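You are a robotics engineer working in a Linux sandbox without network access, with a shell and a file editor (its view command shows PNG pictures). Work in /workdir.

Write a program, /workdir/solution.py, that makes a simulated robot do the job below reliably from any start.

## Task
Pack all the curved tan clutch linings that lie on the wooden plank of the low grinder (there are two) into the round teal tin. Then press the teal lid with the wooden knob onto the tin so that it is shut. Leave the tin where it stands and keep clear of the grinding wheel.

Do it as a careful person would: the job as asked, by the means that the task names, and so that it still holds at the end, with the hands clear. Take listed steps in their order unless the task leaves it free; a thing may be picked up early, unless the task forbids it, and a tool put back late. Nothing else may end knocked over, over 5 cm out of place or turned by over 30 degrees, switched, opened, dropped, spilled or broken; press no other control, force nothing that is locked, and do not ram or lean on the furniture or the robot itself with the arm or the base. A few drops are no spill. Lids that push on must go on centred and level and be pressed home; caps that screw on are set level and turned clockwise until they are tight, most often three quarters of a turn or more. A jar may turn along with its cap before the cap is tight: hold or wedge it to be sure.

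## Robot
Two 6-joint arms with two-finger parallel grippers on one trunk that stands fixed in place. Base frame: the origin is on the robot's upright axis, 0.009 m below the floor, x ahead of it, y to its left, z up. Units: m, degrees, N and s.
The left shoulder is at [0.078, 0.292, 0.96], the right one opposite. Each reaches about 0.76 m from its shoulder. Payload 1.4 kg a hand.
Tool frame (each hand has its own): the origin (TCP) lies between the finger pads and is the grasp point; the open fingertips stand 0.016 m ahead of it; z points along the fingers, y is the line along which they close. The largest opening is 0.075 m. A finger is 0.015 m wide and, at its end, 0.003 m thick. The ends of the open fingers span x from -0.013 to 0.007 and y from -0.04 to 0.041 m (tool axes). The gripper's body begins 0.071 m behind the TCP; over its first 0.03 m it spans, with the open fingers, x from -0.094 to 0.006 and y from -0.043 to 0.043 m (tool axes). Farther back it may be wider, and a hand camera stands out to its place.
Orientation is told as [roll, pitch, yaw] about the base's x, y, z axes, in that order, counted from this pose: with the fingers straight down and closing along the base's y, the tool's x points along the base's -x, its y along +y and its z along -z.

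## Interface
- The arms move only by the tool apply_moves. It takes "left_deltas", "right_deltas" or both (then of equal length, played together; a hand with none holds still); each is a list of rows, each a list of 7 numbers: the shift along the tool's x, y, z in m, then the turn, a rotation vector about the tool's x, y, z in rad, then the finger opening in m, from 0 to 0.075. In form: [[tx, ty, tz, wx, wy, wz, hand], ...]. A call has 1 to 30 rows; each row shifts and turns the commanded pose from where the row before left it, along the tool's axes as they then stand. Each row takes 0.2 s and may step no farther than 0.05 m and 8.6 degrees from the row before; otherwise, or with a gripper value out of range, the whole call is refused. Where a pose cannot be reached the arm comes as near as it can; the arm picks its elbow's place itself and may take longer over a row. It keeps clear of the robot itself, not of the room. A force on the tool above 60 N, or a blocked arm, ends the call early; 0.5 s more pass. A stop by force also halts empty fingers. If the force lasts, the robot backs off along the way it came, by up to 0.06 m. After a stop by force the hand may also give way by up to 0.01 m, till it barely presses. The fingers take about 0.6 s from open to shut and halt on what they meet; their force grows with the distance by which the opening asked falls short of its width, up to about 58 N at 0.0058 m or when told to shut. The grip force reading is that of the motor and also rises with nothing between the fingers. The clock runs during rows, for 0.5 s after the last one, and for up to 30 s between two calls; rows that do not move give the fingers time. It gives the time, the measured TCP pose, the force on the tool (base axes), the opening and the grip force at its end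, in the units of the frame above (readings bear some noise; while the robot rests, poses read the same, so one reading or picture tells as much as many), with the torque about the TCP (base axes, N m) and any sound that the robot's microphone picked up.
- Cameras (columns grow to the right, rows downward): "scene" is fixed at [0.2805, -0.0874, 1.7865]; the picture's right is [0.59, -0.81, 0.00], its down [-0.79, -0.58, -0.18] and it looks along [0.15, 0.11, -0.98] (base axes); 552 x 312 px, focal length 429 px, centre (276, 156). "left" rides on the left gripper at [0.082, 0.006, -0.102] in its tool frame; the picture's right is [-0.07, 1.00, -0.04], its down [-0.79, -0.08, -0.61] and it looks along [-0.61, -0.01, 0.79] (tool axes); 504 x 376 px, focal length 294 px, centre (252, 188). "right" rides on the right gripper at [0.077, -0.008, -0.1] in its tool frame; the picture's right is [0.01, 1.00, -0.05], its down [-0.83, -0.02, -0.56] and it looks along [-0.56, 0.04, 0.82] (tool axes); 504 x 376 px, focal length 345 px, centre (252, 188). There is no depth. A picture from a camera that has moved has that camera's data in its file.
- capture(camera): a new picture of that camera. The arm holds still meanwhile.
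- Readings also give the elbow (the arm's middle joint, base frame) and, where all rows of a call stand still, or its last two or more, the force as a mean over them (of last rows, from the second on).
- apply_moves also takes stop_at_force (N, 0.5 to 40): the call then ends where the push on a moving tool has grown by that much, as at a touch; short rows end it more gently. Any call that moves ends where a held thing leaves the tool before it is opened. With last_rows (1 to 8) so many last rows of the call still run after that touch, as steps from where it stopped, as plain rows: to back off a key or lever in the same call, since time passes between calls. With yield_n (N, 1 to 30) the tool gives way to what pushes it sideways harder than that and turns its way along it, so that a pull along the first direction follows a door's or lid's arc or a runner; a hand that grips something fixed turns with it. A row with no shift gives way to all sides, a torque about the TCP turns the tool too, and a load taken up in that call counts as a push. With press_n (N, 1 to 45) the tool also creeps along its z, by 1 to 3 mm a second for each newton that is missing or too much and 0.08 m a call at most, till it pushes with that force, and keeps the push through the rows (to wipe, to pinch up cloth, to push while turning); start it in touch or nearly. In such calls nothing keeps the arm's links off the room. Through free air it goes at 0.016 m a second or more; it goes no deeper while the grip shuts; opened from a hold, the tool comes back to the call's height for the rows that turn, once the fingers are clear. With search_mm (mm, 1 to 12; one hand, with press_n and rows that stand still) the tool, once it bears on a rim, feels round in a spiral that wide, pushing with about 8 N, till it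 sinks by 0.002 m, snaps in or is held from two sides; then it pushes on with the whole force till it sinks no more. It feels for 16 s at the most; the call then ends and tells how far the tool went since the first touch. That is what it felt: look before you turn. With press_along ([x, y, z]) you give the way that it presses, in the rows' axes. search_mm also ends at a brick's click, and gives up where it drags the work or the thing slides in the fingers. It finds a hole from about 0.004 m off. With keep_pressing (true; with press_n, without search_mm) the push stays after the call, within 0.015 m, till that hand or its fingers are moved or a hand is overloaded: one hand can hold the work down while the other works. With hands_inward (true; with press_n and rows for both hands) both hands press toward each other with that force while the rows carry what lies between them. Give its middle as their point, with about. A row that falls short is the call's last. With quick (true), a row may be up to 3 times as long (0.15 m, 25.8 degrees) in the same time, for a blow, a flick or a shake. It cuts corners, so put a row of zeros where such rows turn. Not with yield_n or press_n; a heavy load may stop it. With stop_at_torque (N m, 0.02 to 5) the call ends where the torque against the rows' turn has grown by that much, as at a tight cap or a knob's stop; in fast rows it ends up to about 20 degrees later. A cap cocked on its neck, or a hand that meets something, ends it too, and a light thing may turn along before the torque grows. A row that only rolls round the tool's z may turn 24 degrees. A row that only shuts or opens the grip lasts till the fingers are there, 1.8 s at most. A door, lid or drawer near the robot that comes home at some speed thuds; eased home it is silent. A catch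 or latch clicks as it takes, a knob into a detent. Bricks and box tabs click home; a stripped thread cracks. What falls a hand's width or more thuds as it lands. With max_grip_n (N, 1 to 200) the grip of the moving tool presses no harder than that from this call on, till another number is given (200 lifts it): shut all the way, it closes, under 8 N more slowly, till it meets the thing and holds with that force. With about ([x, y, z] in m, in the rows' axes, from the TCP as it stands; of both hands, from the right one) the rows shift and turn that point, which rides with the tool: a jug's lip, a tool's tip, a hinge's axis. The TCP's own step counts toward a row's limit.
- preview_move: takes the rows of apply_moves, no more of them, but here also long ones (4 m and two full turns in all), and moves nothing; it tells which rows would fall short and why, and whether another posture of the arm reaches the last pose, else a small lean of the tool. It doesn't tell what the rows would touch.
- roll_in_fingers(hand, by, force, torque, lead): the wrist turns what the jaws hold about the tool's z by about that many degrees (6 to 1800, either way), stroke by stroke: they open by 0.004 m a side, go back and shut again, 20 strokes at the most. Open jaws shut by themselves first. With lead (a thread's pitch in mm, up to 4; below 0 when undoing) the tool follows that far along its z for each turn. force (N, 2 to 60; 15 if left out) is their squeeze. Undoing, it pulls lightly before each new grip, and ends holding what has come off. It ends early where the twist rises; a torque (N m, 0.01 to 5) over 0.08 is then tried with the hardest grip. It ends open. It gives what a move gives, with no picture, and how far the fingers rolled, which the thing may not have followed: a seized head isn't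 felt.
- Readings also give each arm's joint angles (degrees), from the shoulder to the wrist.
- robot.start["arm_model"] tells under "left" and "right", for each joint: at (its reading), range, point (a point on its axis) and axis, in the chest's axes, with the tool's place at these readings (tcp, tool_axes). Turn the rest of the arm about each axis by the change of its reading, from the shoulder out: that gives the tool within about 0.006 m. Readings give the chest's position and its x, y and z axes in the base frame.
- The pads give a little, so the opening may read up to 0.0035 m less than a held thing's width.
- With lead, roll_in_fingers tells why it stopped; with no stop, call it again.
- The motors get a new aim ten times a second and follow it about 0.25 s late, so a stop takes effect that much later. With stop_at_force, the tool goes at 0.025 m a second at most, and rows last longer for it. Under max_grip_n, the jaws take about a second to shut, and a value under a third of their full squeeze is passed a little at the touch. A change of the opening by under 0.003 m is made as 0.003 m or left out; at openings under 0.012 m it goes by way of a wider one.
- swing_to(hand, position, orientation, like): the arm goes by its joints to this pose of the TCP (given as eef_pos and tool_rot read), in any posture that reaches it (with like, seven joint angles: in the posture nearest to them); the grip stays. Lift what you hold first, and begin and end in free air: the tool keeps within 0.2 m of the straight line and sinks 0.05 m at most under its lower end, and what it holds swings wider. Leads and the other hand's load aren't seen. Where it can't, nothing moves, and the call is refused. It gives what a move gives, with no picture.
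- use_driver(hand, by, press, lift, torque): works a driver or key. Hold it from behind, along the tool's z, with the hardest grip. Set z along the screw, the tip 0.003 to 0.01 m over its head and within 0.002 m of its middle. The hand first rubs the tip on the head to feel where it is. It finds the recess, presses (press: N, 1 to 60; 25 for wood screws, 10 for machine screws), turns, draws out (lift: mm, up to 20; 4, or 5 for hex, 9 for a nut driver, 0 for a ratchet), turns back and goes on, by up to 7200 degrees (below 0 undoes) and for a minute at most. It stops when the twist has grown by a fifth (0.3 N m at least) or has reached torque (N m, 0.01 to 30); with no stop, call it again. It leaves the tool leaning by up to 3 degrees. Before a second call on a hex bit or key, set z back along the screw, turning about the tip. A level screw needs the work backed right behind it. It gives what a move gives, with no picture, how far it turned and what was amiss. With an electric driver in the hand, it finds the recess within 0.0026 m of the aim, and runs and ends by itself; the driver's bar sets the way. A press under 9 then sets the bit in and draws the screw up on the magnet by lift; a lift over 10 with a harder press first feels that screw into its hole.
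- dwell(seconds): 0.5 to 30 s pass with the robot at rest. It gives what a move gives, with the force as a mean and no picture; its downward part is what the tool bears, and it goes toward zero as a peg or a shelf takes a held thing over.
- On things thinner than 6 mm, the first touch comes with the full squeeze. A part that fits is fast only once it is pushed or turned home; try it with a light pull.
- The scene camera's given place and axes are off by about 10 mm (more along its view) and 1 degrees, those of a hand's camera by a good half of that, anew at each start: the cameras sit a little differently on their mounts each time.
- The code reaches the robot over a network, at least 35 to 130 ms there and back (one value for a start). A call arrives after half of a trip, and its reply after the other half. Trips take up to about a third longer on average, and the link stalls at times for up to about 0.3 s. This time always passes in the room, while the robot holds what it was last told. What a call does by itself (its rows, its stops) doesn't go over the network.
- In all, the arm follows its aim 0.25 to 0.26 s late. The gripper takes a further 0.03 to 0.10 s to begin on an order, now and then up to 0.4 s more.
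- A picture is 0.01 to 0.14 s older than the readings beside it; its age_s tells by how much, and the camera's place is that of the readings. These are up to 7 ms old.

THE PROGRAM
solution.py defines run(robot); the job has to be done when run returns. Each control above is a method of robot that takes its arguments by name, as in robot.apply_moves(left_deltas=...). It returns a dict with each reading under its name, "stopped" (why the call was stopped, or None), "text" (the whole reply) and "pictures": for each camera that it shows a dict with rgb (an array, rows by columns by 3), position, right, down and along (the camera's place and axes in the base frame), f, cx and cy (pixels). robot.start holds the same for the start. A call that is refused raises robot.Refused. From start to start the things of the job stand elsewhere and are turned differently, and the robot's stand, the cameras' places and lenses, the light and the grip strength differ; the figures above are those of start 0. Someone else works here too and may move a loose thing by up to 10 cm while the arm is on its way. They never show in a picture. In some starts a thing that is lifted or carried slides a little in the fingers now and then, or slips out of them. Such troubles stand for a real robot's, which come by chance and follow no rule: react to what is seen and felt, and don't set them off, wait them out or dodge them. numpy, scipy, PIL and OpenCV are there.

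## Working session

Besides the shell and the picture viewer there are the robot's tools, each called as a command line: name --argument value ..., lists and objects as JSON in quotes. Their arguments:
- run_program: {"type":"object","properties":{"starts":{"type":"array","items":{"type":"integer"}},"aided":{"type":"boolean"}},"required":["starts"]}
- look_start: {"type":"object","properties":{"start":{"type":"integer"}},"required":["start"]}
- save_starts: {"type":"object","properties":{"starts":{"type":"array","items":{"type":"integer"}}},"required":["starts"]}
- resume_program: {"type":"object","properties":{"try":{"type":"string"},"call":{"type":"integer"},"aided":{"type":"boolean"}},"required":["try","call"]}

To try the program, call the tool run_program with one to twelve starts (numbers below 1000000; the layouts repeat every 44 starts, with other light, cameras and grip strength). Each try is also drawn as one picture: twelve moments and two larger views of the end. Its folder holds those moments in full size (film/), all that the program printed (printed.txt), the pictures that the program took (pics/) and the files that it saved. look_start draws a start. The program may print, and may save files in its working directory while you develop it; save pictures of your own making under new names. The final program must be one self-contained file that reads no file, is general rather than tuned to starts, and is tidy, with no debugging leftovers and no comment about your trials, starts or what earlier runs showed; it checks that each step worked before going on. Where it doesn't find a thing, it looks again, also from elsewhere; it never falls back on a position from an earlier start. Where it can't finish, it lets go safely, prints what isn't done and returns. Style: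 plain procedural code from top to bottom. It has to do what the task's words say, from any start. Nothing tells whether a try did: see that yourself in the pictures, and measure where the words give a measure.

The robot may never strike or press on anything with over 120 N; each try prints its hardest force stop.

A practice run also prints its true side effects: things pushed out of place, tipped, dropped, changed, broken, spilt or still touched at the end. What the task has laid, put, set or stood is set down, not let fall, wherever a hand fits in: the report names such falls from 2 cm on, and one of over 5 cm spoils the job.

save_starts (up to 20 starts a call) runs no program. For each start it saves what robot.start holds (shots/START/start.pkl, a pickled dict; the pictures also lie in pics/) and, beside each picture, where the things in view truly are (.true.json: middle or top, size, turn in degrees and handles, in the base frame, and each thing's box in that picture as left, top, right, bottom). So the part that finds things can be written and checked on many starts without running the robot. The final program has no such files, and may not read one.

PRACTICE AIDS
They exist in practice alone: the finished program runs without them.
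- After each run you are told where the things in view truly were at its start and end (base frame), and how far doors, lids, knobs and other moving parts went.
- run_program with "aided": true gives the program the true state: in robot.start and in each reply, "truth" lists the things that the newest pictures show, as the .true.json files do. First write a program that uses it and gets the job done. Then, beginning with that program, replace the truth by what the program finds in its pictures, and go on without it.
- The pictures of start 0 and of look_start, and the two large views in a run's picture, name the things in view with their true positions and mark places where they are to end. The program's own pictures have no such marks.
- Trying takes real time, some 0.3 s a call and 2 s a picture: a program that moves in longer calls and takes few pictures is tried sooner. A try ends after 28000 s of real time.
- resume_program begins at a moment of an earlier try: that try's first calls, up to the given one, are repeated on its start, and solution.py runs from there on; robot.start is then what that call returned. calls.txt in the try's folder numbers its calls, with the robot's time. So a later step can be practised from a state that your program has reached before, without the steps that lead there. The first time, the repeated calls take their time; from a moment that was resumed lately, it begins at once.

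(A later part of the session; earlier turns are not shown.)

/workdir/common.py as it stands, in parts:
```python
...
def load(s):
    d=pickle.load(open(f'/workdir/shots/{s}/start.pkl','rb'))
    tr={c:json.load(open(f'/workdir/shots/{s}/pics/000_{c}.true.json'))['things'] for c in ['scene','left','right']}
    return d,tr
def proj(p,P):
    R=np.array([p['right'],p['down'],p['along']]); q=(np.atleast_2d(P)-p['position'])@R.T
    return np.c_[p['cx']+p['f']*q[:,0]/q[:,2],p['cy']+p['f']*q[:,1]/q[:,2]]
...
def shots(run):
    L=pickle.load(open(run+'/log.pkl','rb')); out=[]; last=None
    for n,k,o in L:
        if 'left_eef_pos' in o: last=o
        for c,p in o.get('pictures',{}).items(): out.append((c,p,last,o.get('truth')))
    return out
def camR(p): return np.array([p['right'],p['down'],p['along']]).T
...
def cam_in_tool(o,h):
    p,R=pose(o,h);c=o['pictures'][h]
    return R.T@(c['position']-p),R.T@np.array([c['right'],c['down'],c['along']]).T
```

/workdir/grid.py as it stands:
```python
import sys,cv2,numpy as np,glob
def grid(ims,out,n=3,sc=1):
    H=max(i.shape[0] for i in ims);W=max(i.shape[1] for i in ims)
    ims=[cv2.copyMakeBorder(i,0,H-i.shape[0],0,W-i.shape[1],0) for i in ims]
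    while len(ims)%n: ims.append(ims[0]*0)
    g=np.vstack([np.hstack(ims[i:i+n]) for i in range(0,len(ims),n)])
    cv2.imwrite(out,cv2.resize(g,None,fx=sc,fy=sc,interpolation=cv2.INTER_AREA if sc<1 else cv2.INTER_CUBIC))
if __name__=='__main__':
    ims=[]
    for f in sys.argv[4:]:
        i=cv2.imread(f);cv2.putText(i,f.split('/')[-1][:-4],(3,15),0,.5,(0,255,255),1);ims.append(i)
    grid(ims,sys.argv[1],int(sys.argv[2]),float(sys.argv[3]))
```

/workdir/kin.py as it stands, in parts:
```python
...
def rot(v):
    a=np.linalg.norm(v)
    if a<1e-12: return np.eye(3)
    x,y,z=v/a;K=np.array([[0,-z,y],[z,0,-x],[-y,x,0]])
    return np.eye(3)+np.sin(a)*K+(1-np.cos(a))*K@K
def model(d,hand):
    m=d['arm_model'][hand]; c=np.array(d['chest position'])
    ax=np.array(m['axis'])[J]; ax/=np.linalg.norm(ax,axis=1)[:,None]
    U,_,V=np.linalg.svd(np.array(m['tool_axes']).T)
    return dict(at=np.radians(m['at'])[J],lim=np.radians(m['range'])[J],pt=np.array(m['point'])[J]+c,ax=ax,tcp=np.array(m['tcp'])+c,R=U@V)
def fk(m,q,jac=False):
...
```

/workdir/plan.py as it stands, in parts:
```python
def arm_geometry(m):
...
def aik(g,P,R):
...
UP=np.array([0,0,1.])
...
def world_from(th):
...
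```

```bash
cd /workdir; cp /tmp/e.py e_.py; python3 e_.py
```

```text
t11 left off [-0.2  2.1 -3.   9.5 -1.4  0.9] mount [ 5.6 -0.9 11.5] [-0.   0.  -0.2] G [ 1.3  3.4 -0.6] [-20.  -4. -30.] s 0.074 
     c [-0. -0.  0.  0.] b [ 0. -0. -0.] rms mm [5.4 4.8 1. ] deg [0.13 0.2  0.44] dq [0.84 0.86 1.8  1.05 0.13 0.51]
[[  1.2   -1.2    0.3   -0.42  -0.28   0.03  17.    33.    94.    53.    90.    17.  ]
 [ -7.7  -10.2    1.4   -0.1    0.39  -0.42  45.    80.    47.    41.   113.   -24.  ]
 [ -5.     3.3   -2.2    0.11  -0.28  -0.05  12.    64.    97.   -11.    51.    15.  ]
 [  7.8   -1.3    0.    -0.26   0.28   0.34  40.    48.    97.    11.    98.    82.  ]
 [ -3.1   -1.6    0.6    0.09   0.17  -0.11  34.    64.    84.     4.    94.    13.  ]
 [  3.2    6.    -0.9   -0.09  -0.32   0.32  28.    57.   107.   -16.    81.   -69.  ]
 [ -6.7   -6.4   -0.1   -0.29  -0.15  -1.01  23.    72.    42.    60.    77.   -60.  ]
 [  0.7    6.5   -1.2    0.04  -0.18   0.63  24.    49.   126.   -32.    76.    15.  ]
 [  2.5   -2.1    0.7   -0.07   0.23   0.21  43.    59.    79.    26.   107.    11.  ]
 [  2.5    2.3   -0.8    0.01   0.02   0.26  33.    46.   116.   -13.    88.    46.  ]
 [ -4.3   -0.     0.2   -0.08  -0.14  -0.47  22.    58.    74.    36.    73.   -20.  ]
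 [  3.8    2.7   -0.9    0.09   0.17   0.55  40.    62.   114.   -40.   105.    40.  ]
 [ -6.1   -5.4    1.9   -0.13   0.16  -0.53  25.    62.    78.    19.    78.    67.  ]
 [ -5.8    1.6   -1.2    0.06  -0.11  -0.27  18.    64.    85.     7.    61.     3.  ]
 [ -9.1  -10.7    1.8   -0.13   0.39  -0.54  43.    80.    45.    43.   110.   -27.  ]
 [ -1.     3.    -1.     0.05  -0.1   -0.1   26.    49.    96.    16.    80.   -10.  ]
 [  6.7    5.1   -0.1   -0.12  -0.03   0.53  44.    50.   105.    -2.   110.   -32.  ]
 [ 10.6   -0.1    0.4   -0.07   0.07   0.45  48.    56.    81.    31.   115.   -14.  ]
 [ -1.3    1.9    0.2   -0.01  -0.07   0.1   24.    50.   113.   -16.    74.    54.  ]
 [  8.6    4.9    0.    -0.12  -0.08   0.63  47.    58.   100.    -7.   116.   -52.  ]
 [  2.3    4.9   -1.1   -0.03   0.07   0.27  43.    49.   121.   -24.   107.   -14.  ]
 [ -3.7   -4.9    1.5   -0.2    0.1   -0.48  35.    70.    58.    38.    94.   -49.  ]
 [  4.2    1.9    0.4   -0.06   0.11   0.49  31.    58.   114.   -31.    89.    74.  ]]
```

```bash
cd /workdir; cat > err2.py <<'E'
from common import *
import sys,glob
from scipy.optimize import least_squares
for run in sorted(glob.glob('runs/007*')):
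    S=[s for s in shots(run) if s[0]!='scene'];C,R,X,_,_=pickle.load(open(run+'/sfm.pkl','rb'));st=S[0][2]
    for h in ['left','right']:
        m=model(st,h);g=arm_geometry(m);cp,cR=cam_in_tool(st,h);I=[i for i,s in enumerate(S) if s[0]==h]
        Q=[]
        for i in I:
            Rt=camR(S[i][1])@cR.T;Q.append(aik(g,(S[i][1]['position']-Rt@cp)[None],Rt[None])[0][0])
        def res(x,full=False):
            r=[];d=[]
            for q,i in zip(Q,I):
                p,Rt,Jc,_=fk(m,q+x[:6],True);p0,_,J0,_=fk(m,q,True);p=p0+J0[:3]@x[19:25];c=p+Rt@(cp+x[6:9]);Rc=Rt@rot(x[9:12])@cR
                G=rot(x[15:18]);o=np.array([.5,0,.6])
                e=np.r_[G@(C[i]-o)*(1+x[18])+o+x[12:15]-c,Rot.from_matrix(G@R[i]@Rc.T).as_rotvec()]
                r.append(e/([.001]*3+[.002]*3));d.append(p-p0)
            if full: return np.array(r),np.array(d)
            return np.r_[np.ravel(r),x[:6]/.1,x[6:9]/.01,x[9:12]/.02,x[12:19]/.1,x[19:25]/.1]
        x=least_squares(res,np.zeros(25),method='lm').x;r,d=res(x,True)
        print(run[-3:],h,'off',np.degrees(x[:6]).round(1),'posoff',np.degrees(x[19:25]).round(1),'mount',(x[6:9]*1e3).round(1),np.degrees(x[9:12]).round(1),'G',np.degrees(x[15:18]).round(1),(x[12:15]*1e3).round(),'s',x[18].round(3),'rms mm',r[:,:3].std(0).round(1),'deg',np.degrees(r[:,3:].std(0)*.002).round(2))
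E
python3 err2.py
```

```text
t11 left off [-5.8  2.7  2.7  2.7 -1.3  0.3] posoff [-2.9  1.3 -1.8 11.2  0.6 20.8] mount [ 4.7 11.1  6.2] [-0.1  0.1 -0.2] G [1.3 2.9 4.5] [-10.  28. -30.] s 0.081 rms mm [5.1 4.4 1.4] deg [0.08 0.14 0.41]
t11 right off [-0.2 -0.1 -0.1 -0.1 -1.   2.2] posoff [ 0.4  0.1  0.4 -0.7 -1.2  0.8] mount [ 0.8  4.9 -0.2] [ 0.1  0.  -0. ] G [ 2.6  3.6 -0.7] [ -9.  24. -20.] s 0.048 rms mm [0.7 0.7 0.3] deg [0.06 0.07 0.13]
t25 left off [ 0.3 -0.3 -0.3 -0.3  3.2 -0.3] posoff [ 0.7 -0.8  0.7 -0.2  3.4 -0.4] mount [3.2 1.8 6.9] [ 0.6 -0.3 -0. ] G [-1.5 -1.5  1.4] [8. 2. 4.] s -0.004 rms mm [0.6 0.6 0.2] deg [0.07 0.07 0.11]
t25 right off [ 1.1  0.5  0.5  0.5  2.3 -1.1] posoff [ 1.3  0.   0.4  1.2  2.3 -1.3] mount [-3.8 -1.2  4.6] [-0.2  0.1 -0. ] G [-0.8 -0.9  1.2] [-4. -1. -1.] s -0.006 rms mm [0.6 0.9 0.4] deg [0.04 0.09 0.14]
rt3 left off [ 0.5 -0.3 -0.3 -0.3 -0.8  4.5] posoff [ 0.7 -0.1  0.6 -1.1 -0.7  0.4] mount [-5.4 -1.9  8.3] [ 0.1  0.2 -0.1] G [-1.2 -0.1  1. ] [ -3. -10.   1.] s -0.036 rms mm [0.3 0.5 0.3] deg [0.06 0.08 0.11]
rt3 right off [-0.7 -0.3 -0.3 -0.3  0.3 -0.8] posoff [-0.2 -0.4  0.8 -1.4  0.7 -0.5] mount [-7.3 -1.8  9.2] [0.1 0.2 0. ] G [-0.3  0.2  1.2] [5. 2. 1.] s -0.034 rms mm [0.6 0.5 0.4] deg [0.1  0.05 0.11]
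```

```bash
cd /workdir; cat > err3.py <<'E'
from common import *
import sys,glob
from scipy.optimize import least_squares
for run in sorted(glob.glob(sys.argv[1])):
    S=[s for s in shots(run) if s[0]!='scene'];C,R,X,_,_=pickle.load(open(run+'/sfm.pkl','rb'));st=S[0][2]
    for h in ['left','right']:
        m=model(st,h);g=arm_geometry(m);cp,cR=cam_in_tool(st,h);I=[i for i,s in enumerate(S) if s[0]==h]
        Q=[]
        for i in I:
            Rt=camR(S[i][1])@cR.T;Q.append(aik(g,(S[i][1]['position']-Rt@cp)[None],Rt[None])[0][0])
        q0=np.mean(Q,0)
        def res(x,full=False):
            r=[];d=[]
            for q,i in zip(Q,I):
                p,Rt,Jc,_=fk(m,q+x[:6]+x[19:25]*(q-q0)+x[25:31]*(q-q0)**2,True);c=p+Rt@(cp+x[6:9]);Rc=Rt@rot(x[9:12])@cR
                G=rot(x[15:18]);o=np.array([.5,0,.6])
                e=np.r_[G@(C[i]-o)*(1+x[18])+o+x[12:15]-c,Rot.from_matrix(G@R[i]@Rc.T).as_rotvec()]
                r.append(e/([.001]*3+[.002]*3));d.append(np.linalg.solve(Jc,np.r_[e[:3]+np.cross(e[3:],p-c),e[3:]]))
            if full: return np.array(r),np.array(d)
            return np.r_[np.ravel(r),x[:6]/.1,x[6:9]/.01,x[9:12]/.02,x[12:19]/.1,x[19:31]/.1]
        x=least_squares(res,np.zeros(31),method='lm').x;r,d=res(x,True)
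        print(run[-3:],h,'off',np.degrees(x[:6]).round(1),'gain',x[19:25].round(3),x[25:31].round(3),'mount',(x[6:9]*1e3).round(1),np.degrees(x[9:12]).round(1),'G',np.degrees(x[15:18]).round(1),(x[12:15]*1e3).round(),'s',x[18].round(3),'rms mm',r[:,:3].std(0).round(1),'deg',np.degrees(r[:,3:].std(0)*.002).round(2),'dq',np.degrees(d.std(0)).round(2))
        print('   dq1',np.degrees(d[:,0]).round(1),'\n   dir',np.sign(np.diff(np.array(Q)[:,0],prepend=Q[0][0])))
E
python3 err3.py 'runs/007*'
```

```text
t11 left off [-0.6  2.6 -3.   9.7 -1.1  0.6] gain [-0.027 -0.013 -0.015 -0.008 -0.013  0.003] [-0.042 -0.027  0.008 -0.004 -0.005  0.001] mount [ 3.1 -1.   8.3] [-0.2  0.   0. ] G [ 2.1  3.8 -0.4] [-21.   5. -30.] s 0.06 rms mm [5.3 5.  0.9] deg [0.07 0.11 0.35] dq [0.86 0.77 1.5  0.79 0.13 0.59]
   dq1 [ 0.2  1.6 -0.2 -0.4  0.3 -1.2  1.  -1.3  0.  -0.5  0.2 -0.8  1.   0.   1.7 -0.4 -1.3 -0.8 -0.2 -1.3 -1.   0.7 -0.6] 
   dir [ 0.  1. -1.  1. -1. -1. -1.  1.  1. -1. -1.  1. -1. -1.  1. -1.  1.  1. -1.  1. -1. -1. -1.]
t11 right off [ 0.1  0.7  0.3 -0.7 -0.9  2.3] gain [-0.008 -0.002 -0.003 -0.003 -0.006 -0.001] [-0.044 -0.006 -0.001 -0.003  0.008  0.002] mount [ 0.5  3.6 -0.9] [ 0.1 -0.  -0. ] G [ 2.2  4.  -0.7] [-10.  18. -23.] s 0.044 rms mm [0.6 0.6 0.4] deg [0.04 0.04 0.1 ] dq [0.12 0.11 0.13 0.06 0.03 0.07]
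   dq1 [-0.1 -0.  -0.1 -0.1  0.1 -0.  -0.  -0.1  0.2  0.2 -0.1  0.2  0.  -0.1  0.2 -0.1  0.1 -0.1  0.1 -0.2 -0.1  0.   0.1] 
   dir [ 0.  1.  1.  1. -1.  1. -1.  1. -1. -1.  1. -1. -1.  1. -1.  1. -1.  1. -1.  1.  1.  1. -1.]
t25 left off [ 1.  -0.1  0.4 -0.3  3.2 -0.3] gain [-0.01  -0.006 -0.006 -0.005 -0.009 -0.001] [-0.011 -0.005  0.001 -0.003 -0.002  0.   ] mount [2.2 2.1 7. ] [ 0.6 -0.3 -0. ] G [-1.  -1.   0.8] [4. 1. 0.] s -0.011 rms mm [0.6 0.6 0.3] deg [0.05 0.05 0.1 ] dq [0.12 0.06 0.09 0.08 0.05 0.06]
   dq1 [-0.1  0.  -0.1  0.2  0.1 -0.  -0.2 -0.1  0.1  0.  -0.1  0.1  0.  -0.3 -0.1 -0.1  0.1 -0.   0.2  0.1 -0.1  0.   0.2] 
   dir [ 0. -1.  1. -1. -1. -1.  1.  1. -1. -1.  1. -1. -1.  1.  1.  1. -1.  1. -1. -1. -1.  1. -1.]
t25 right off [ 0.2  0.3  0.3  1.5  2.3 -1. ] gain [-0.011  0.001 -0.002 -0.004 -0.006 -0.001] [-0.033 -0.002  0.002 -0.002  0.009 -0.   ] mount [-3.7 -1.5  4. ] [-0.1  0.1  0. ] G [-1.1 -0.6  0.1] [ -1. -11.  -3.] s -0.006 rms mm [0.5 0.8 0.3] deg [0.04 0.05 0.13] dq [0.14 0.09 0.13 0.1  0.03 0.04]
   dq1 [-0.  -0.2 -0.2 -0.1  0.  -0.2 -0.2  0.1  0.  -0.1  0.2  0.2  0.2  0.1 -0.1  0.2  0.1 -0.2  0.1  0.1  0.1 -0.2  0. ] 
   dir [ 0.  1.  1.  1. -1.  1.  1. -1. -1.  1. -1. -1. -1. -1.  1. -1. -1.  1. -1. -1.  1.  1. -1.]
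rt3 left off [ 0.7  0.1  0.5 -1.  -0.8  4.5] gain [-0.005 -0.001 -0.003 -0.003 -0.006 -0.001] [-0.01  -0.004  0.002 -0.003 -0.003 -0.001] mount [-5.8  1.1  7.8] [ 0.   0.2 -0.2] G [-0.9  0.3  0.9] [-4. -8. -0.] s -0.038 rms mm [0.3 0.5 0.2] deg [0.04 0.05 0.08] dq [0.1  0.04 0.06 0.06 0.05 0.03]
   dq1 [-0.1 -0.   0.1 -0.1  0.1  0.1  0.1 -0.2  0.   0.1  0.  -0.1  0.1 -0.1  0.1  0.1 -0.1 -0.2 -0.2  0.1 -0.   0.1  0. ] 
   dir [ 0.  1. -1.  1. -1. -1. -1. -1.  1. -1. -1.  1. -1.  1. -1. -1.  1. -1.  1.  1.  1. -1.  1.]
rt3 right off [-0.8  0.2  0.8 -1.3  0.4 -0.8] gain [-0.009 -0.003 -0.005 -0.005 -0.009 -0.   ] [-0.019 -0.005  0.002 -0.003  0.002  0.001] mount [-7.6 -1.7  7.8] [0.1 0.2 0. ] G [-0.8  0.6  1. ] [ 4. -5. -2.] s -0.037 rms mm [0.5 0.5 0.4] deg [0.07 0.04 0.1 ] dq [0.1  0.06 0.06 0.06 0.06 0.06]
   dq1 [ 0.  -0.  -0.2  0.  -0.1  0.1 -0.2  0.  -0.  -0.1 -0.  -0.1 -0.1  0.2  0.1 -0.1  0.1  0.1 -0.1  0.1 -0.   0.1  0.1] 
   dir [ 0.  1.  1. -1.  1. -1.  1. -1. -1.  1. -1.  1.  1. -1. -1.  1. -1. -1.  1. -1.  1. -1.  1.]
```

```bash
cd /workdir; cat > err4.py <<'E'
from common import *
import sys,glob
from scipy.optimize import least_squares
for run in sorted(glob.glob(sys.argv[1])):
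    S=[s for s in shots(run) if s[0]!='scene'];C,R,X,_,_=pickle.load(open(run+'/sfm.pkl','rb'));st=S[0][2]
    for h in ['left','right']:
        m=model(st,h);g=arm_geometry(m);cp,cR=cam_in_tool(st,h);I=[i for i,s in enumerate(S) if s[0]==h]
        Q=[]
        for i in I:
            Rt=camR(S[i][1])@cR.T;Q.append(aik(g,(S[i][1]['position']-Rt@cp)[None],Rt[None])[0][0])
        print('q diff',np.abs(np.degrees(Q)-np.array([S[i][2][h+'_joint angles'] for i in I])[:,J]).max(0))
        for sig in [(.1,1e-6,1e-6),(1e-6,.02,1e-6),(1e-6,.02,.05)]:
          def res(x,full=False):
            r=[];d=[]
            ax=m['ax']+x[40:58].reshape(6,3);m2=dict(m,pt=m['pt']+x[22:40].reshape(6,3),ax=ax/np.linalg.norm(ax,axis=1)[:,None])
            for q,i in zip(Q,I):
                p,Rt=fk(m2,q+x[:6]);Rt=rot(x[19:22])@Rt;c=p+Rt@(cp+x[6:9]);Rc=Rt@rot(x[9:12])@cR
                G=rot(x[15:18]);o=np.array([.5,0,.6])
                e=np.r_[G@(C[i]-o)*(1+x[18])+o+x[12:15]-c,Rot.from_matrix(G@R[i]@Rc.T).as_rotvec()]
                r.append(e/([.001]*3+[.002]*3))
            if full: return np.array(r)
            return np.r_[np.ravel(r),x[:6]/.1,x[6:9]/.01,x[9:12]/.02,x[12:19]/.1,x[19:22]/sig[0],x[22:40]/sig[1],x[40:]/sig[2]]
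          x=least_squares(res,np.zeros(58),method='lm').x;r=res(x,True)
          print(run[-3:],h,'off',np.degrees(x[:6]).round(1),'baserot',np.degrees(x[19:22]).round(1),'mount',(x[6:9]*1e3).round(1),np.degrees(x[9:12]).round(1),'G',np.degrees(x[15:18]).round(1),(x[12:15]*1e3).round(),'s',x[18].round(3),'rms mm',r[:,:3].std(0).round(1),'deg',np.degrees(r[:,3:].std(0)*.002).round(2))
          if sig[1]>.001: print('    pt',(x[22:40]*1e3).round(),'ax',np.degrees(x[40:]).round(1))
E
python3 err4.py 'runs/007_start11'
```

```text
q diff [0.1599 0.1844 0.1656 0.2331 0.1897 0.1146]
t11 left off [ 0.2  0.5 -2.3  9.8 -0.5 -0.3] baserot [-2.5  0.5  2.5] mount [ 6.3 -3.3 12.3] [-0.1  0.2 -0.3] G [-0.4  2.8  0.7] [-17.  -9. -20.] s 0.078 rms mm [5.6 4.4 1.4] deg [0.08 0.17 0.33]
t11 left off [-0.6 -8.4 10.7  5.6 -0.4 -0.1] baserot [ 0. -0. -0.] mount [ 19.6  15.2 -30.3] [-0.1  0.2 -0.2] G [ 2.1  2.3 -0.9] [-156.  141.  251.] s -0.617 rms mm [1.7 2.  0.5] deg [0.09 0.17 0.33]
    pt [ 133.  -57.   -0.  112.  -34.   42.   39.  -12. -114.  -97.   30.  -49.   -3.  -10.   -8.  -99.   17.   -1.] ax [ 0.  0.  0.  0. -0. -0.  0. -0.  0. -0.  0. -0.  0.  0.  0.  0. -0.  0.]
t11 left off [ 0.4 -5.2  8.8  6.6 -0.7  2.3] baserot [ 0. -0.  0.] mount [  6.9   8.6 -14.1] [ 0.1 -0.2 -0.3] G [2.8 4.5 0.3] [-98.  75.  96.] s -0.232 rms mm [1.9 1.3 0.3] deg [0.1  0.09 0.2 ]
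    pt [ 52. -40.  -2.  37. -13.  26.  20.  -6. -59. -40.  12. -22.  -0.  -1.  -3. -37.  11.  -1.] ax [-0.9  2.2  0.1  2.4 -0.9 -0.9  1.8 -0.6  0.3  0.4 -0.1 -0.7  0.3  1.3  1.  -0.3  0.2 -0. ]
q diff [0.1277 0.2042 0.3034 0.2305 0.2487 0.1336]
t11 right off [ 0.1 -0.   0.4 -0.7 -1.1  2.3] baserot [-0.4 -0.7 -0.4] mount [1.  3.6 0.3] [ 0.1  0.  -0. ] G [ 2.3  3.1 -0.8] [ -6.  21. -19.] s 0.048 rms mm [0.6 0.6 0.4] deg [0.06 0.07 0.12]
t11 right off [ 0.  -1.3  1.3 -0.3 -1.   2.2] baserot [-0. -0. -0.] mount [ 0.4  0.4 -2.5] [0.1 0.  0.1] G [ 2.6  3.7 -0.6] [-26.   3.  12.] s -0.019 rms mm [0.7 0.7 0.3] deg [0.06 0.07 0.13]
    pt [  7.   1.  -0.   6.   2.   8.   6.   2. -11.  -9.  -3.  -7.   0.  -1.  -1.  -8.  -4.  -0.] ax [-0.  0. -0.  0.  0.  0. -0. -0.  0. -0. -0. -0. -0.  0.  0.  0.  0.  0.]
t11 right off [ 0.  -1.2  1.  -0.2 -0.4  2.1] baserot [-0. -0. -0.] mount [ 0.2  1.1 -1.6] [ 0.  -0.1  0.1] G [ 2.1  3.3 -0.5] [-21.   4.   8.] s -0.01 rms mm [0.6 0.6 0.3] deg [0.06 0.07 0.13]
    pt [ 7.  0.  0.  4.  2.  7.  4.  2. -9. -8. -3. -6.  1. -2.  1. -6. -3. -0.] ax [-0.3  0.3 -0.  -0.2 -0.1  0.  -0.2 -0.1 -0.1 -0.1 -0.  -0.3 -0.1  0.2 -0.1  0.1  0.1  0. ]
```

```bash
cd /workdir; cat > align.py <<'E'
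from common import *
import sys,glob
from grid import grid
from scipy.optimize import minimize,least_squares
from scipy.ndimage import map_coordinates as mc
def circ(c,ax,r,n=60):
    a=np.cross(ax,[1,0,0.]);a/=np.linalg.norm(a);b=np.cross(ax,a);t=np.linspace(0,2*np.pi,n,endpoint=False)[:,None]
    return c+r*(a*np.cos(t)+b*np.sin(t)),-a*np.sin(t)+b*np.cos(t)
def cams(S,C,R,x):
    G=rot(x[3:6]);o=np.array([.5,0,.6]);out=[]
    for s,c,r in zip(S,C,R):
        r=G@r;out.append(dict(s[1],position=G@(c-o)*(1+x[6])+o+x[:3],right=r[:,0],down=r[:,1],along=r[:,2],cx=s[1]['cx']-.5,cy=s[1]['cy']-.5))
    return out
def grads(S,sg):
    out=[]
    for s in S:
        a=cv2.GaussianBlur(s[1]['rgb'].astype('f4'),(0,0),sg);out.append((cv2.Sobel(a,-1,1,0),cv2.Sobel(a,-1,0,1)))
    return out
def score(P,GR,X,T,sg=1):
    t=0
    for p,(gx,gy) in zip(P,GR):
        q=proj(p,X);d=proj(p,X+T*1e-4)-q;d/=np.linalg.norm(d,axis=1)[:,None];q=q.astype('f4')[None]
        g=cv2.remap(gx,q,None,1)[0]*d[:,1:]-cv2.remap(gy,q,None,1)[0]*d[:,:1]
        t+=np.tanh(np.linalg.norm(g,axis=1)*sg/300).mean()
    return t/len(P)
if __name__=='__main__':
  for run in sys.argv[1:]:
    S=[s for s in shots(run) if s[0]!='scene'];C,R,X,_,_=pickle.load(open(run+'/sfm.pkl','rb'));w=world_from(S[0][3])
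    cs=[circ(w['tin']+.05*UP,UP,.048),circ(w['lid'],UP,.0505),circ(w['hub']-.0125*w['u'],w['u'],.1)]
    X=np.vstack([c[0] for c in cs]);T=np.vstack([c[1] for c in cs]);sc=np.array([.01]*3+[.05]*4)
    x=np.zeros(7)
    if '11' in run: x=np.r_[-.007,.019,-.021,np.radians([2.3,3.7,-.7]),.047]/sc
    if 't3' in run: x=np.r_[0,0,0,np.radians([-1,0,1.4]),-.035]/sc
    if '25' in run: x=np.r_[0.005,0,0,np.radians([-1,-1,1]),-.005]/sc
    for sg in [10,5,2.5,1]:
        GR=grads(S,sg)
        r=minimize(lambda x:-score(cams(S,C,R,x*sc),GR,X,T,sg),x,method='Nelder-Mead',options=dict(initial_simplex=np.vstack([x,x+np.eye(7)*sg*.06]),xatol=.003,fatol=1e-4));x=r.x
    print(run,x*sc,r.fun)
    P=cams(S,C,R,x*sc);pickle.dump(P,open(run+'/true.pkl','wb'));ims=[]
    for p in P[3::4]:
        im=p['rgb'][...,::-1].copy()
        for q in proj(p,X): cv2.circle(im,tuple(np.round(q).astype(int).tolist()),1,(0,0,255),-1)
        ims.append(im)
    grid(ims[:9],'view/a.png',3)
E
time python3 align.py runs/007_start3 runs/007_start25 runs/007_start11
```

```text
runs/007_start3 [-0.0001  0.0038  0.0011 -0.0297  0.0978  0.0181 -0.0072] -0.3529629851065008
runs/007_start25 [ 0.0051 -0.0012 -0.0024 -0.0314  0.0722  0.0035  0.0131] -0.29540701038627315
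runs/007_start11 [-0.0089  0.013  -0.0159  0.0164  0.1501 -0.0265  0.0784] -0.36904763037055704
real	0m14.196s
user	0m13.380s
sys	0m0.699s
```

View /workdir/view/a.png

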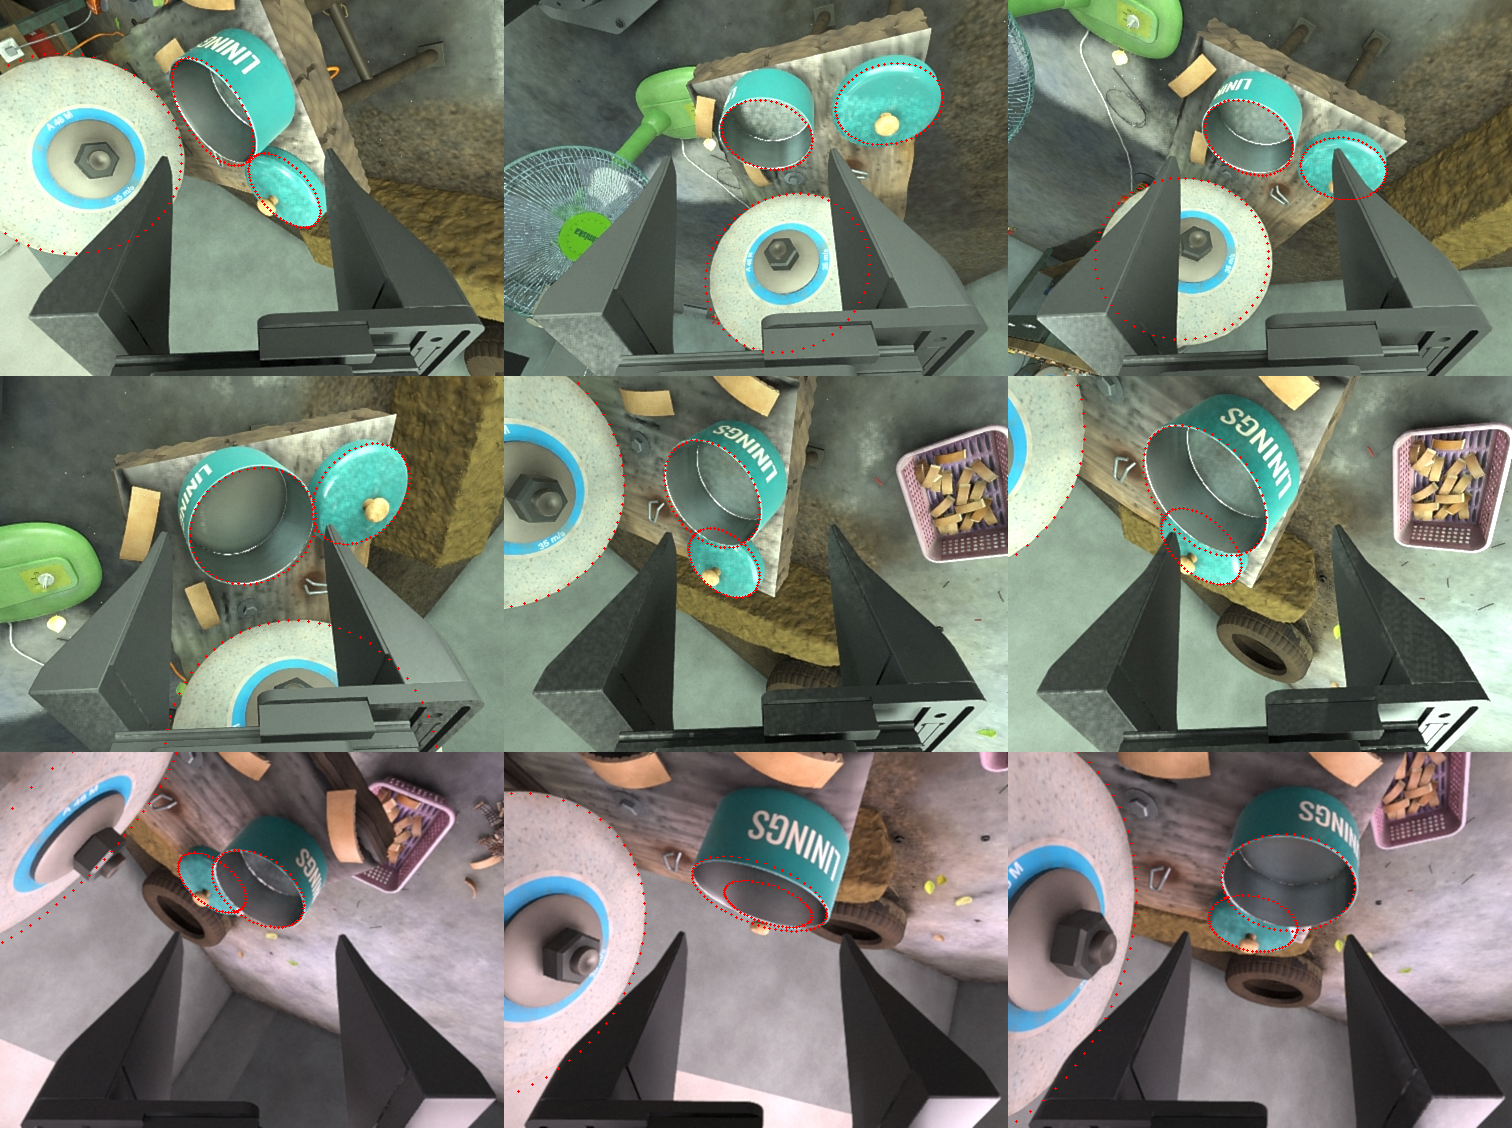

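```bash
cd /workdir; cat > align2.py <<'E'
from align import *
prof=[]
for run in sys.argv[1:]:
    S=[s for s in shots(run) if s[0]!='scene'];C,R,Xs,cnt,_=pickle.load(open(run+'/sfm.pkl','rb'));w=world_from(S[0][3]);Xs=Xs[cnt>=4]
    cs=[circ(w['tin']+.0495*UP,UP,.0477),circ(w['hub']-.0125*w['u'],w['u'],.1)]
    X=np.vstack([c[0] for c in cs]);T=np.vstack([c[1] for c in cs]);sc=np.array([.01]*3+[.05]*4)
    if '11' in run: x=np.r_[-.007,.019,-.021,np.radians([2.3,3.7,-.7]),.047]
    if 't3' in run: x=np.r_[0,0,0,np.radians([-1,0,1.4]),-.035]
    if '25' in run: x=np.r_[0.005,0,0,np.radians([-1,-1,1]),-.005]
    o=np.array([.5,0,.6])
    def tf(x): return (Xs-o)@rot(x[3:6]).T*(1+x[6])+o+x[:3]
    for tol in [.04,.02,.01,.005]:
        Y=tf(x);fl=(abs(Y[:,2]-.009)<2*tol)&(np.linalg.norm(Y-[.5,0,0],axis=1)<.9);pl=(abs(Y[:,2]-w['tin'][2])<tol*.4)&(np.linalg.norm(Y-w['tin'],axis=1)<.25)
        def f(y):
            z=x.copy();z[[2,3,4,6]]=y;Y=tf(z);return np.r_[(Y[fl,2]-.009)/.004,(Y[pl,2]-w['tin'][2])/.0005]
        x[[2,3,4,6]]=least_squares(f,x[[2,3,4,6]],loss='cauchy').x
    print(fl.sum(),pl.sum(),x)
    y=x[[0,1,5]]/sc[[0,1,5]]
    def put(y):
        z=x.copy();z[[0,1,5]]=y*sc[[0,1,5]];return z
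    for sg in [10,5,2.5,1]:
        GR=grads(S,sg)
        r=minimize(lambda y:-score(cams(S,C,R,put(y)),GR,X,T,sg),y,method='Nelder-Mead',options=dict(initial_simplex=np.vstack([y,y+np.eye(3)*sg*.06]),xatol=.003,fatol=1e-4));y=r.x
    x=put(y);print(run,x,r.fun)
    P=cams(S,C,R,x);pickle.dump(P,open(run+'/true.pkl','wb'));ims=[]
    GR=grads(S,.7)
    row=[]
    for c,ax,rs,hs in[(w['tin'],UP,np.arange(0,.06,.0005),np.arange(.055,-.005,-.0005)),(w['lid'],UP,np.arange(0,.06,.0005),np.arange(.055,-.005,-.0005)),(w['hub'],w['u'],np.arange(0,.12,.001),np.arange(.06,-.06,-.001))]:
        rr,hh=np.meshgrid(rs,hs);X1,T1=circ(np.zeros(3),ax,1.,36);XX=(c+rr.reshape(-1,1,1)*X1+hh.reshape(-1,1,1)*ax).reshape(-1,3);TT=np.tile(T1,(rr.size,1));acc=0
        for p,(gx,gy) in list(zip(P,GR))[2::2]:
            q=proj(p,XX);d=proj(p,XX+TT*1e-4)-q;d/=np.linalg.norm(d,axis=1)[:,None];q=q.astype('f4').reshape(-1,36,2);d=d.reshape(-1,36,2)
            g=cv2.remap(gx,q,None,1)*d[...,1:]-cv2.remap(gy,q,None,1)*d[...,:1];acc=acc+np.tanh(np.linalg.norm(g,axis=2)/300).mean(1)
        im=cv2.resize(cv2.applyColorMap((acc/acc.max()*255).reshape(rr.shape).astype('u1'),cv2.COLORMAP_TURBO),None,fx=4,fy=4)
        for k in range(0,120,10):
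            cv2.putText(im,str(round(rs[k]*1000)),(k*4+3,475),0,.4,(255,255,255));cv2.putText(im,str(round(hs[k]*1000)),(0,k*4+2),0,.4,(255,255,255));im[k*4+2,::4]=255;im[::4,k*4+2]=255
        prof.append(im)
    st=S[0][2]
    for h in ['left','right']:
        cp,cR=cam_in_tool(st,h);E=[]
        for s,p in zip(S,P):
            if s[0]==h:
                Rt=camR(p)@cR.T;Rr=camR(s[1])@cR.T;E.append(np.r_[1e3*(p['position']-Rt@cp-s[1]['position']+Rr@cp),np.degrees(Rot.from_matrix(Rt@Rr.T).as_rotvec()),np.array(s[2][h+'_joint angles'])[J]])
        E=np.array(E);print(h,E.mean(0)[:6].round(1),E.std(0)[:6].round(1))
        if '11' in run and h=='left': print(E[np.argsort(E[:,8])].round(1))
grid(prof,'view/a.png',3)
E
time python3 align2.py runs/007_start3 runs/007_start25 runs/007_start11
```

```text
248 176 [ 0.      0.      0.0032 -0.012  -0.0008  0.0244 -0.0503]
runs/007_start3 [-0.0013  0.0061  0.0032 -0.012  -0.0008  0.0313 -0.0503] -0.42504517916428025
left [ 4.9  0.7 -6.2 -1.9  0.9  4. ] [3.2 3.4 3.8 1.  0.9 0.6]
right [ 8.4  6.1 -4.5 -0.4 -1.1  0.4] [3.  5.1 4.  0.1 0.2 0.2]
236 65 [ 0.005   0.      0.0007 -0.0164 -0.0205  0.0175 -0.0126]
runs/007_start25 [ 0.0041 -0.0015  0.0007 -0.0164 -0.0205  0.0192 -0.0126] -0.3872935900499964
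left [ 1.7 -1.4 -6.3  1.8 -2.2  0.2] [1.6 2.3 3.3 0.4 0.5 0.6]
right [ 5.5  0.  -2.  -3.2 -0.1  1.4] [1.9 3.5 1.5 0.2 0.2 0.6]
658 129 [-0.007   0.019  -0.0167  0.0354  0.0551 -0.0122  0.0344]
runs/007_start11 [-0.0069  0.0129 -0.0167  0.0354  0.0551 -0.0092  0.0344] -0.4511425189958634
left [ -7.1  22.5 -16.1   3.8   7.8   0.9] [12.   8.8  6.8  1.3  0.7  0.3]
[[-32.   13.3  -9.1   2.6   8.3   0.3  22.6  72.   41.8  60.   76.9 -60.2]
 [-19.2  28.1  -9.5   5.2   7.2   0.6  43.1  80.3  44.9  42.6 110.  -27.2]
 [-15.6  29.6  -9.7   5.4   7.    0.7  44.8  80.   46.8  41.  113.3 -24.2]
 [-18.9  26.  -11.9   4.2   7.7   0.7  35.1  70.2  58.1  37.9  94.  -48.7]
 [-23.   14.7  -8.2   2.6   8.4   0.7  21.7  57.7  74.2  35.5  73.1 -20.5]
 [-18.1  11.1 -13.6   3.    8.6   0.4  25.4  62.5  78.1  19.1  77.8  66.8]
 [ -4.   31.9 -13.3   5.1   7.1   1.2  42.8  58.8  78.8  25.9 107.   10.6]
 [  9.6  36.7 -11.    5.7   6.4   1.5  48.3  55.8  80.8  31.2 115.5 -14.3]
 [-13.1  24.5 -18.    4.2   7.9   0.7  34.1  64.4  83.8   4.2  94.   13.2]
 [-20.2  11.1 -11.2   2.    8.8   0.5  17.6  64.1  85.    7.5  61.2   2.6]
 [-12.4   7.9  -1.5   1.6   8.1   1.5  17.   32.7  93.5  53.3  90.3  16.8]
 [-13.8  20.1 -13.3   3.2   8.3   0.9  25.8  48.9  95.9  15.8  79.9  -9.6]
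 [-13.8   7.2 -11.7   1.2   8.9   0.4  12.1  64.3  96.7 -11.   51.   14.6]
 [  3.7  25.5 -22.5   4.6   7.6   1.2  39.9  48.3  97.3  11.3  98.4  82.4]
 [ 14.4  36.2 -20.3   5.4   6.4   1.2  46.8  57.9 100.3  -7.2 116.5 -51.7]
 [  8.3  34.9 -19.    5.1   6.8   1.3  43.6  49.7 105.2  -1.7 109.8 -32.1]
 [ -2.6  24.7 -24.9   3.2   8.    0.9  28.3  56.9 106.7 -16.2  81.2 -69.2]
 [ -5.6  13.5 -19.    2.7   8.6   0.6  23.7  50.5 113.  -16.4  73.5  54.3]
 [  6.9  27.4 -29.4   4.8   7.5   0.8  39.8  61.7 113.5 -39.7 105.2  39.8]
 [  3.6  19.9 -26.4   3.6   8.2   0.9  31.2  58.3 113.6 -31.5  89.   73.6]
 [ -1.   21.4 -21.5   3.9   8.    0.9  32.5  45.8 115.8 -12.8  87.9  46. ]
 [  5.3  31.3 -23.1   5.    7.1   0.8  42.6  49.2 120.8 -23.9 107.  -14.5]
 [ -2.5  19.4 -21.5   2.8   8.4   1.1  24.3  49.4 125.5 -32.1  75.7  14.9]]
right [-3.8 -0.8 -3.7  1.4 -0.1 -1.4] [2.4 2.7 2.  0.3 0.2 0.4]
real	0m19.013s
user	0m30.054s
sys	0m0.921s
```

View /workdir/view/a.png

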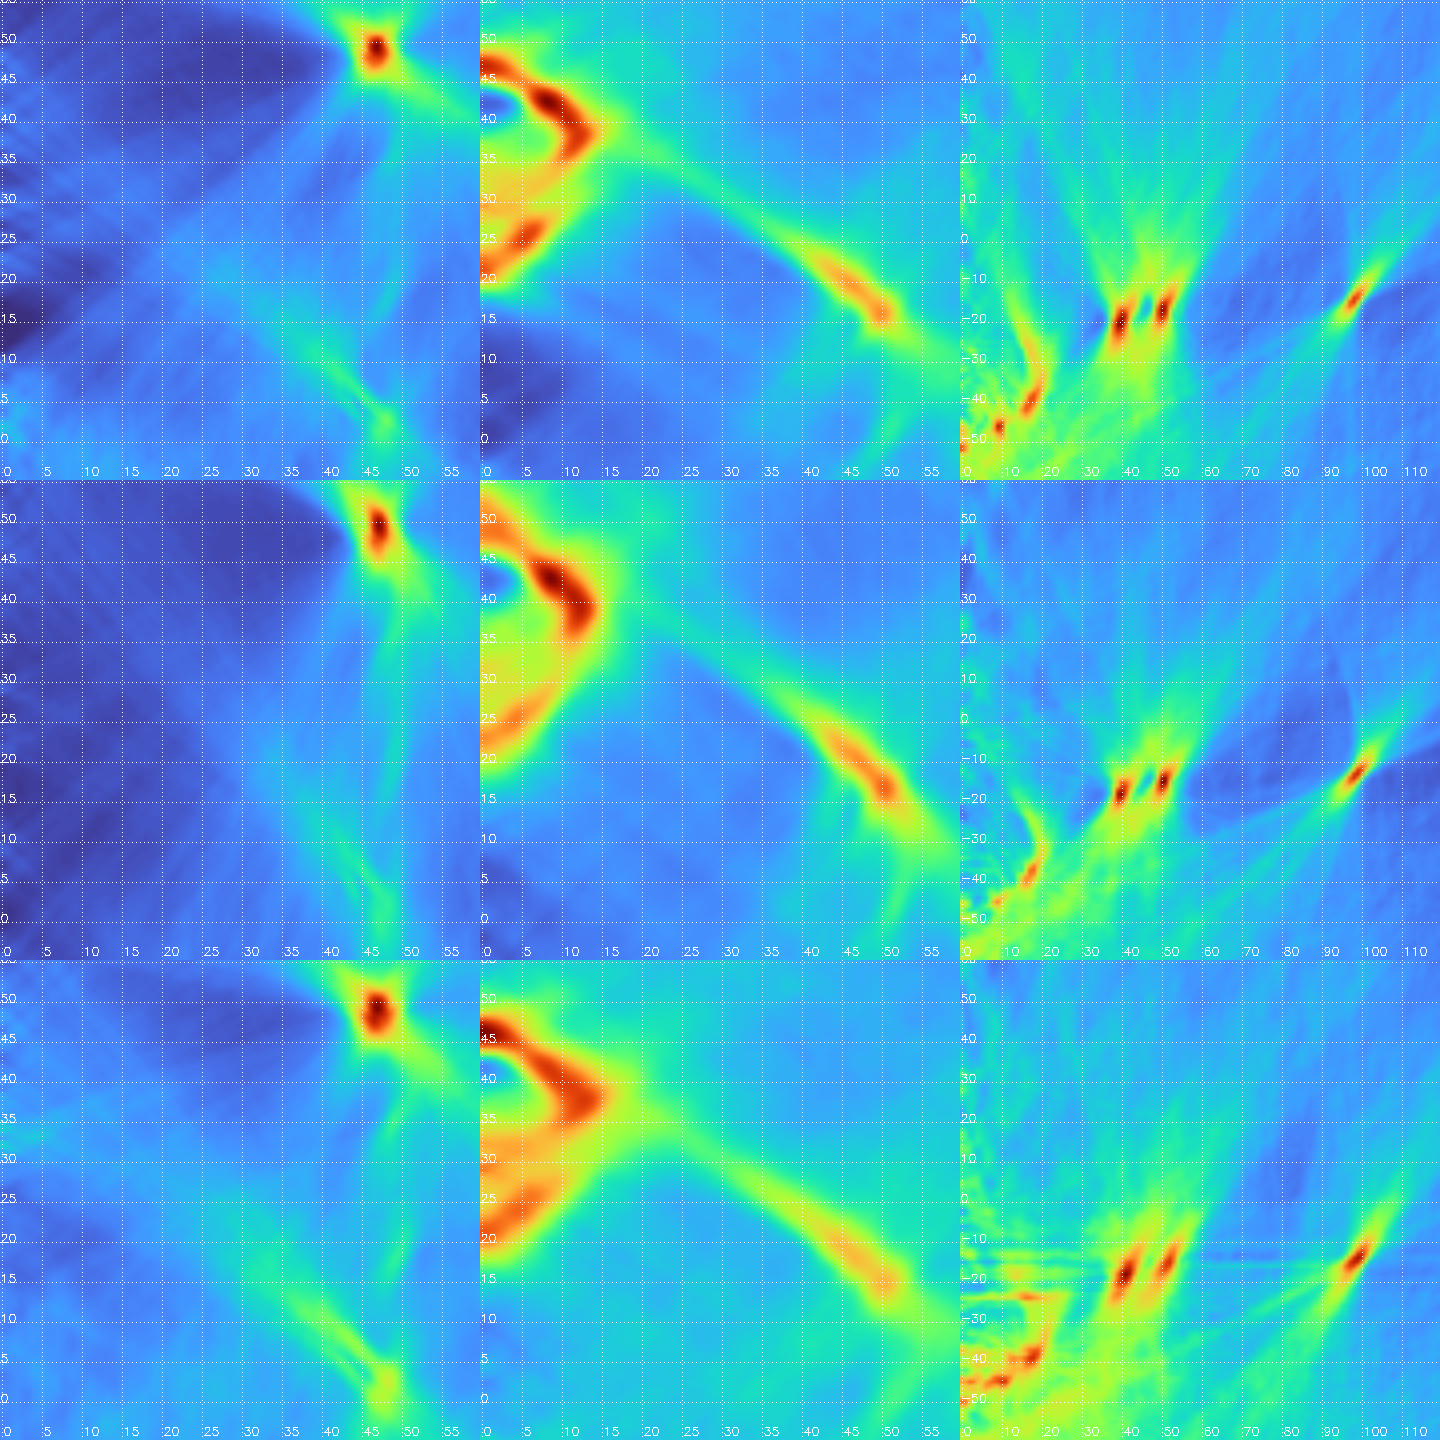

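```bash
cd /workdir; cat > err5.py <<'E'
from common import *
run='runs/007_start11'
S=[s for s in shots(run) if s[0]!='scene'];P=pickle.load(open(run+'/true.pkl','rb'));st=S[0][2];h='left'
m=model(st,h);g=arm_geometry(m);cp,cR=cam_in_tool(st,h);E=[]
print(g['wrist'],g['L'],g['sign'],np.degrees(g['zero']),g['off']);print(st['arm_model'][h]);print(st['left_eef_pos'],st['left_tool_rot'],st['chest position'],st['chest axes'])
for s,p in zip(S,P):
    if s[0]==h:
        Rt=camR(p)@cR.T;Rr=camR(s[1])@cR.T
        qt=aik(g,(p['position']-Rt@cp)[None],Rt[None])[0][0];qr=aik(g,(s[1]['position']-Rr@cp)[None],Rr[None])[0][0]
        E.append(np.degrees(np.r_[qt-qr,qr]))
E=np.array(E);print(E[np.argsort(E[:,8])].round(1))
E
python3 err5.py
```

```text
[-0.044  -0.     -0.1663] [np.float64(0.26400672339923464), np.float64(0.2522089213330885), np.float64(0.0740071661964795)] [-1. -1.  1. -1.  1. -1.] [ -0.0071  89.9847  13.7844 -13.767   90.0018  -0.0039] 0.019990497742677662
{'at': [17.01, 32.72, 0.0, 93.49, 53.35, 90.34, 16.84], 'range': [[-148.0, 173.0], [-88.0, 118.0], [0.0, 0.0], [2.0, 175.0], [-88.0, 88.0], [2.0, 178.0], [-118.0, 118.0]], 'point': [[0.06, 0.3, -0.0409], [0.0791, 0.2941, 0.0], [0.0791, 0.2941, 0.0], [0.2156, 0.2524, 0.2221], [0.4385, 0.1842, 0.1258], [0.4768, 0.1725, 0.0521], [0.4394, 0.1841, 0.0165]], 'axis': [[0.0, 0.0, -1.0], [0.2926, 0.9562, 0.0], [0.0, 0.0, 0.0], [0.2926, 0.9562, 0.0], [0.2926, 0.9562, 0.0], [0.9562, -0.2926, 0.0077], [-0.0091, -0.0034, 1.0]], 'slides': [False, False, False, False, False, False, False], 'tcp': [0.3966, 0.1847, -0.1149], 'tool_axes': [[-1.0, 0.003, -0.0091], [0.003, 1.0, 0.0034], [0.0091, 0.0034, -1.0]]}
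[0.3965, 0.1847, 0.8451] [0.2, -0.5, -0.2] [0.0002, -0.0, 0.9599] [[1.0, 0.0, 0.0], [0.0, 1.0, 0.0], [0.0, 0.0, 1.0]]
[[ -0.3   2.   -1.5   8.1  -0.7   0.1  22.6  72.   41.8  60.1  76.9 -60.2]
 [ -1.2   2.4  -2.7   8.9  -1.1  -0.5  43.1  80.3  44.8  42.7 109.9 -27.3]
 [ -1.5   2.7  -3.3   9.1  -1.1  -0.7  44.8  79.9  46.9  41.  113.2 -24.2]
 [ -1.5   3.2  -4.3   9.7  -1.   -0.7  35.1  70.2  58.1  38.1  93.9 -48.7]
 [ -0.9   3.4  -4.3   9.8  -0.7  -0.1  21.7  57.6  74.2  35.6  73.1 -20.5]
 [ -0.6   3.9  -6.2  11.3  -1.    0.1  25.3  62.3  78.2  19.1  78.   66.8]
 [ -2.9   4.2  -5.6   9.7  -1.2  -1.5  42.9  58.7  78.8  26.  107.   10.6]
 [ -4.2   4.4  -5.8   8.8  -1.   -2.8  48.3  55.8  80.7  31.3 115.4 -14.3]
 [ -1.9   3.7  -5.7  10.9  -1.2  -0.8  34.1  64.3  83.8   4.3  94.1  13.2]
 [ -0.8   3.1  -4.9  10.9  -0.7  -0.1  17.6  64.   85.1   7.4  61.2   2.6]
 [ -1.1   4.8  -5.6   8.9  -0.8   0.3  17.   32.7  93.5  53.4  90.3  16.8]
 [ -1.9   4.2  -5.6  10.3  -0.8  -0.8  25.8  48.8  96.   15.8  79.9  -9.6]
 [ -0.7   2.8  -5.4  11.5  -0.7  -0.   12.1  64.2  96.8 -11.1  51.1  14.6]
 [ -3.2   5.4  -7.7  10.9  -1.7  -1.5  40.   48.2  97.3  11.5  98.5  82.5]
 [ -4.9   3.7  -5.4   8.6  -2.2  -3.3  46.9  57.8 100.3  -7.  116.4 -51.8]
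 [ -4.5   4.   -5.5   9.   -1.9  -2.9  43.7  49.7 105.2  -1.6 109.7 -32.1]
 [ -3.    4.1  -6.9  11.7  -1.6  -1.5  28.2  56.8 106.7 -16.   81.2 -69.3]
 [ -1.7   3.8  -6.6  12.   -1.2  -0.6  23.7  50.4 113.2 -16.4  73.6  54.3]
 [ -3.9   3.5  -6.6  11.5  -2.7  -1.9  40.   61.6 113.6 -39.6 105.4  39.8]
 [ -2.9   3.6  -7.5  12.8  -2.   -1.1  31.2  58.1 113.7 -31.5  89.1  73.6]
 [ -2.9   4.5  -6.9  11.3  -1.6  -1.4  32.6  45.7 115.9 -12.7  88.   46. ]
 [ -4.5   3.9  -5.3   9.4  -2.5  -2.9  42.7  49.2 120.9 -23.8 107.  -14.5]
 [ -2.9   3.6  -6.7  12.2  -1.5  -1.2  24.3  49.3 125.6 -32.1  75.7  14.9]]
```

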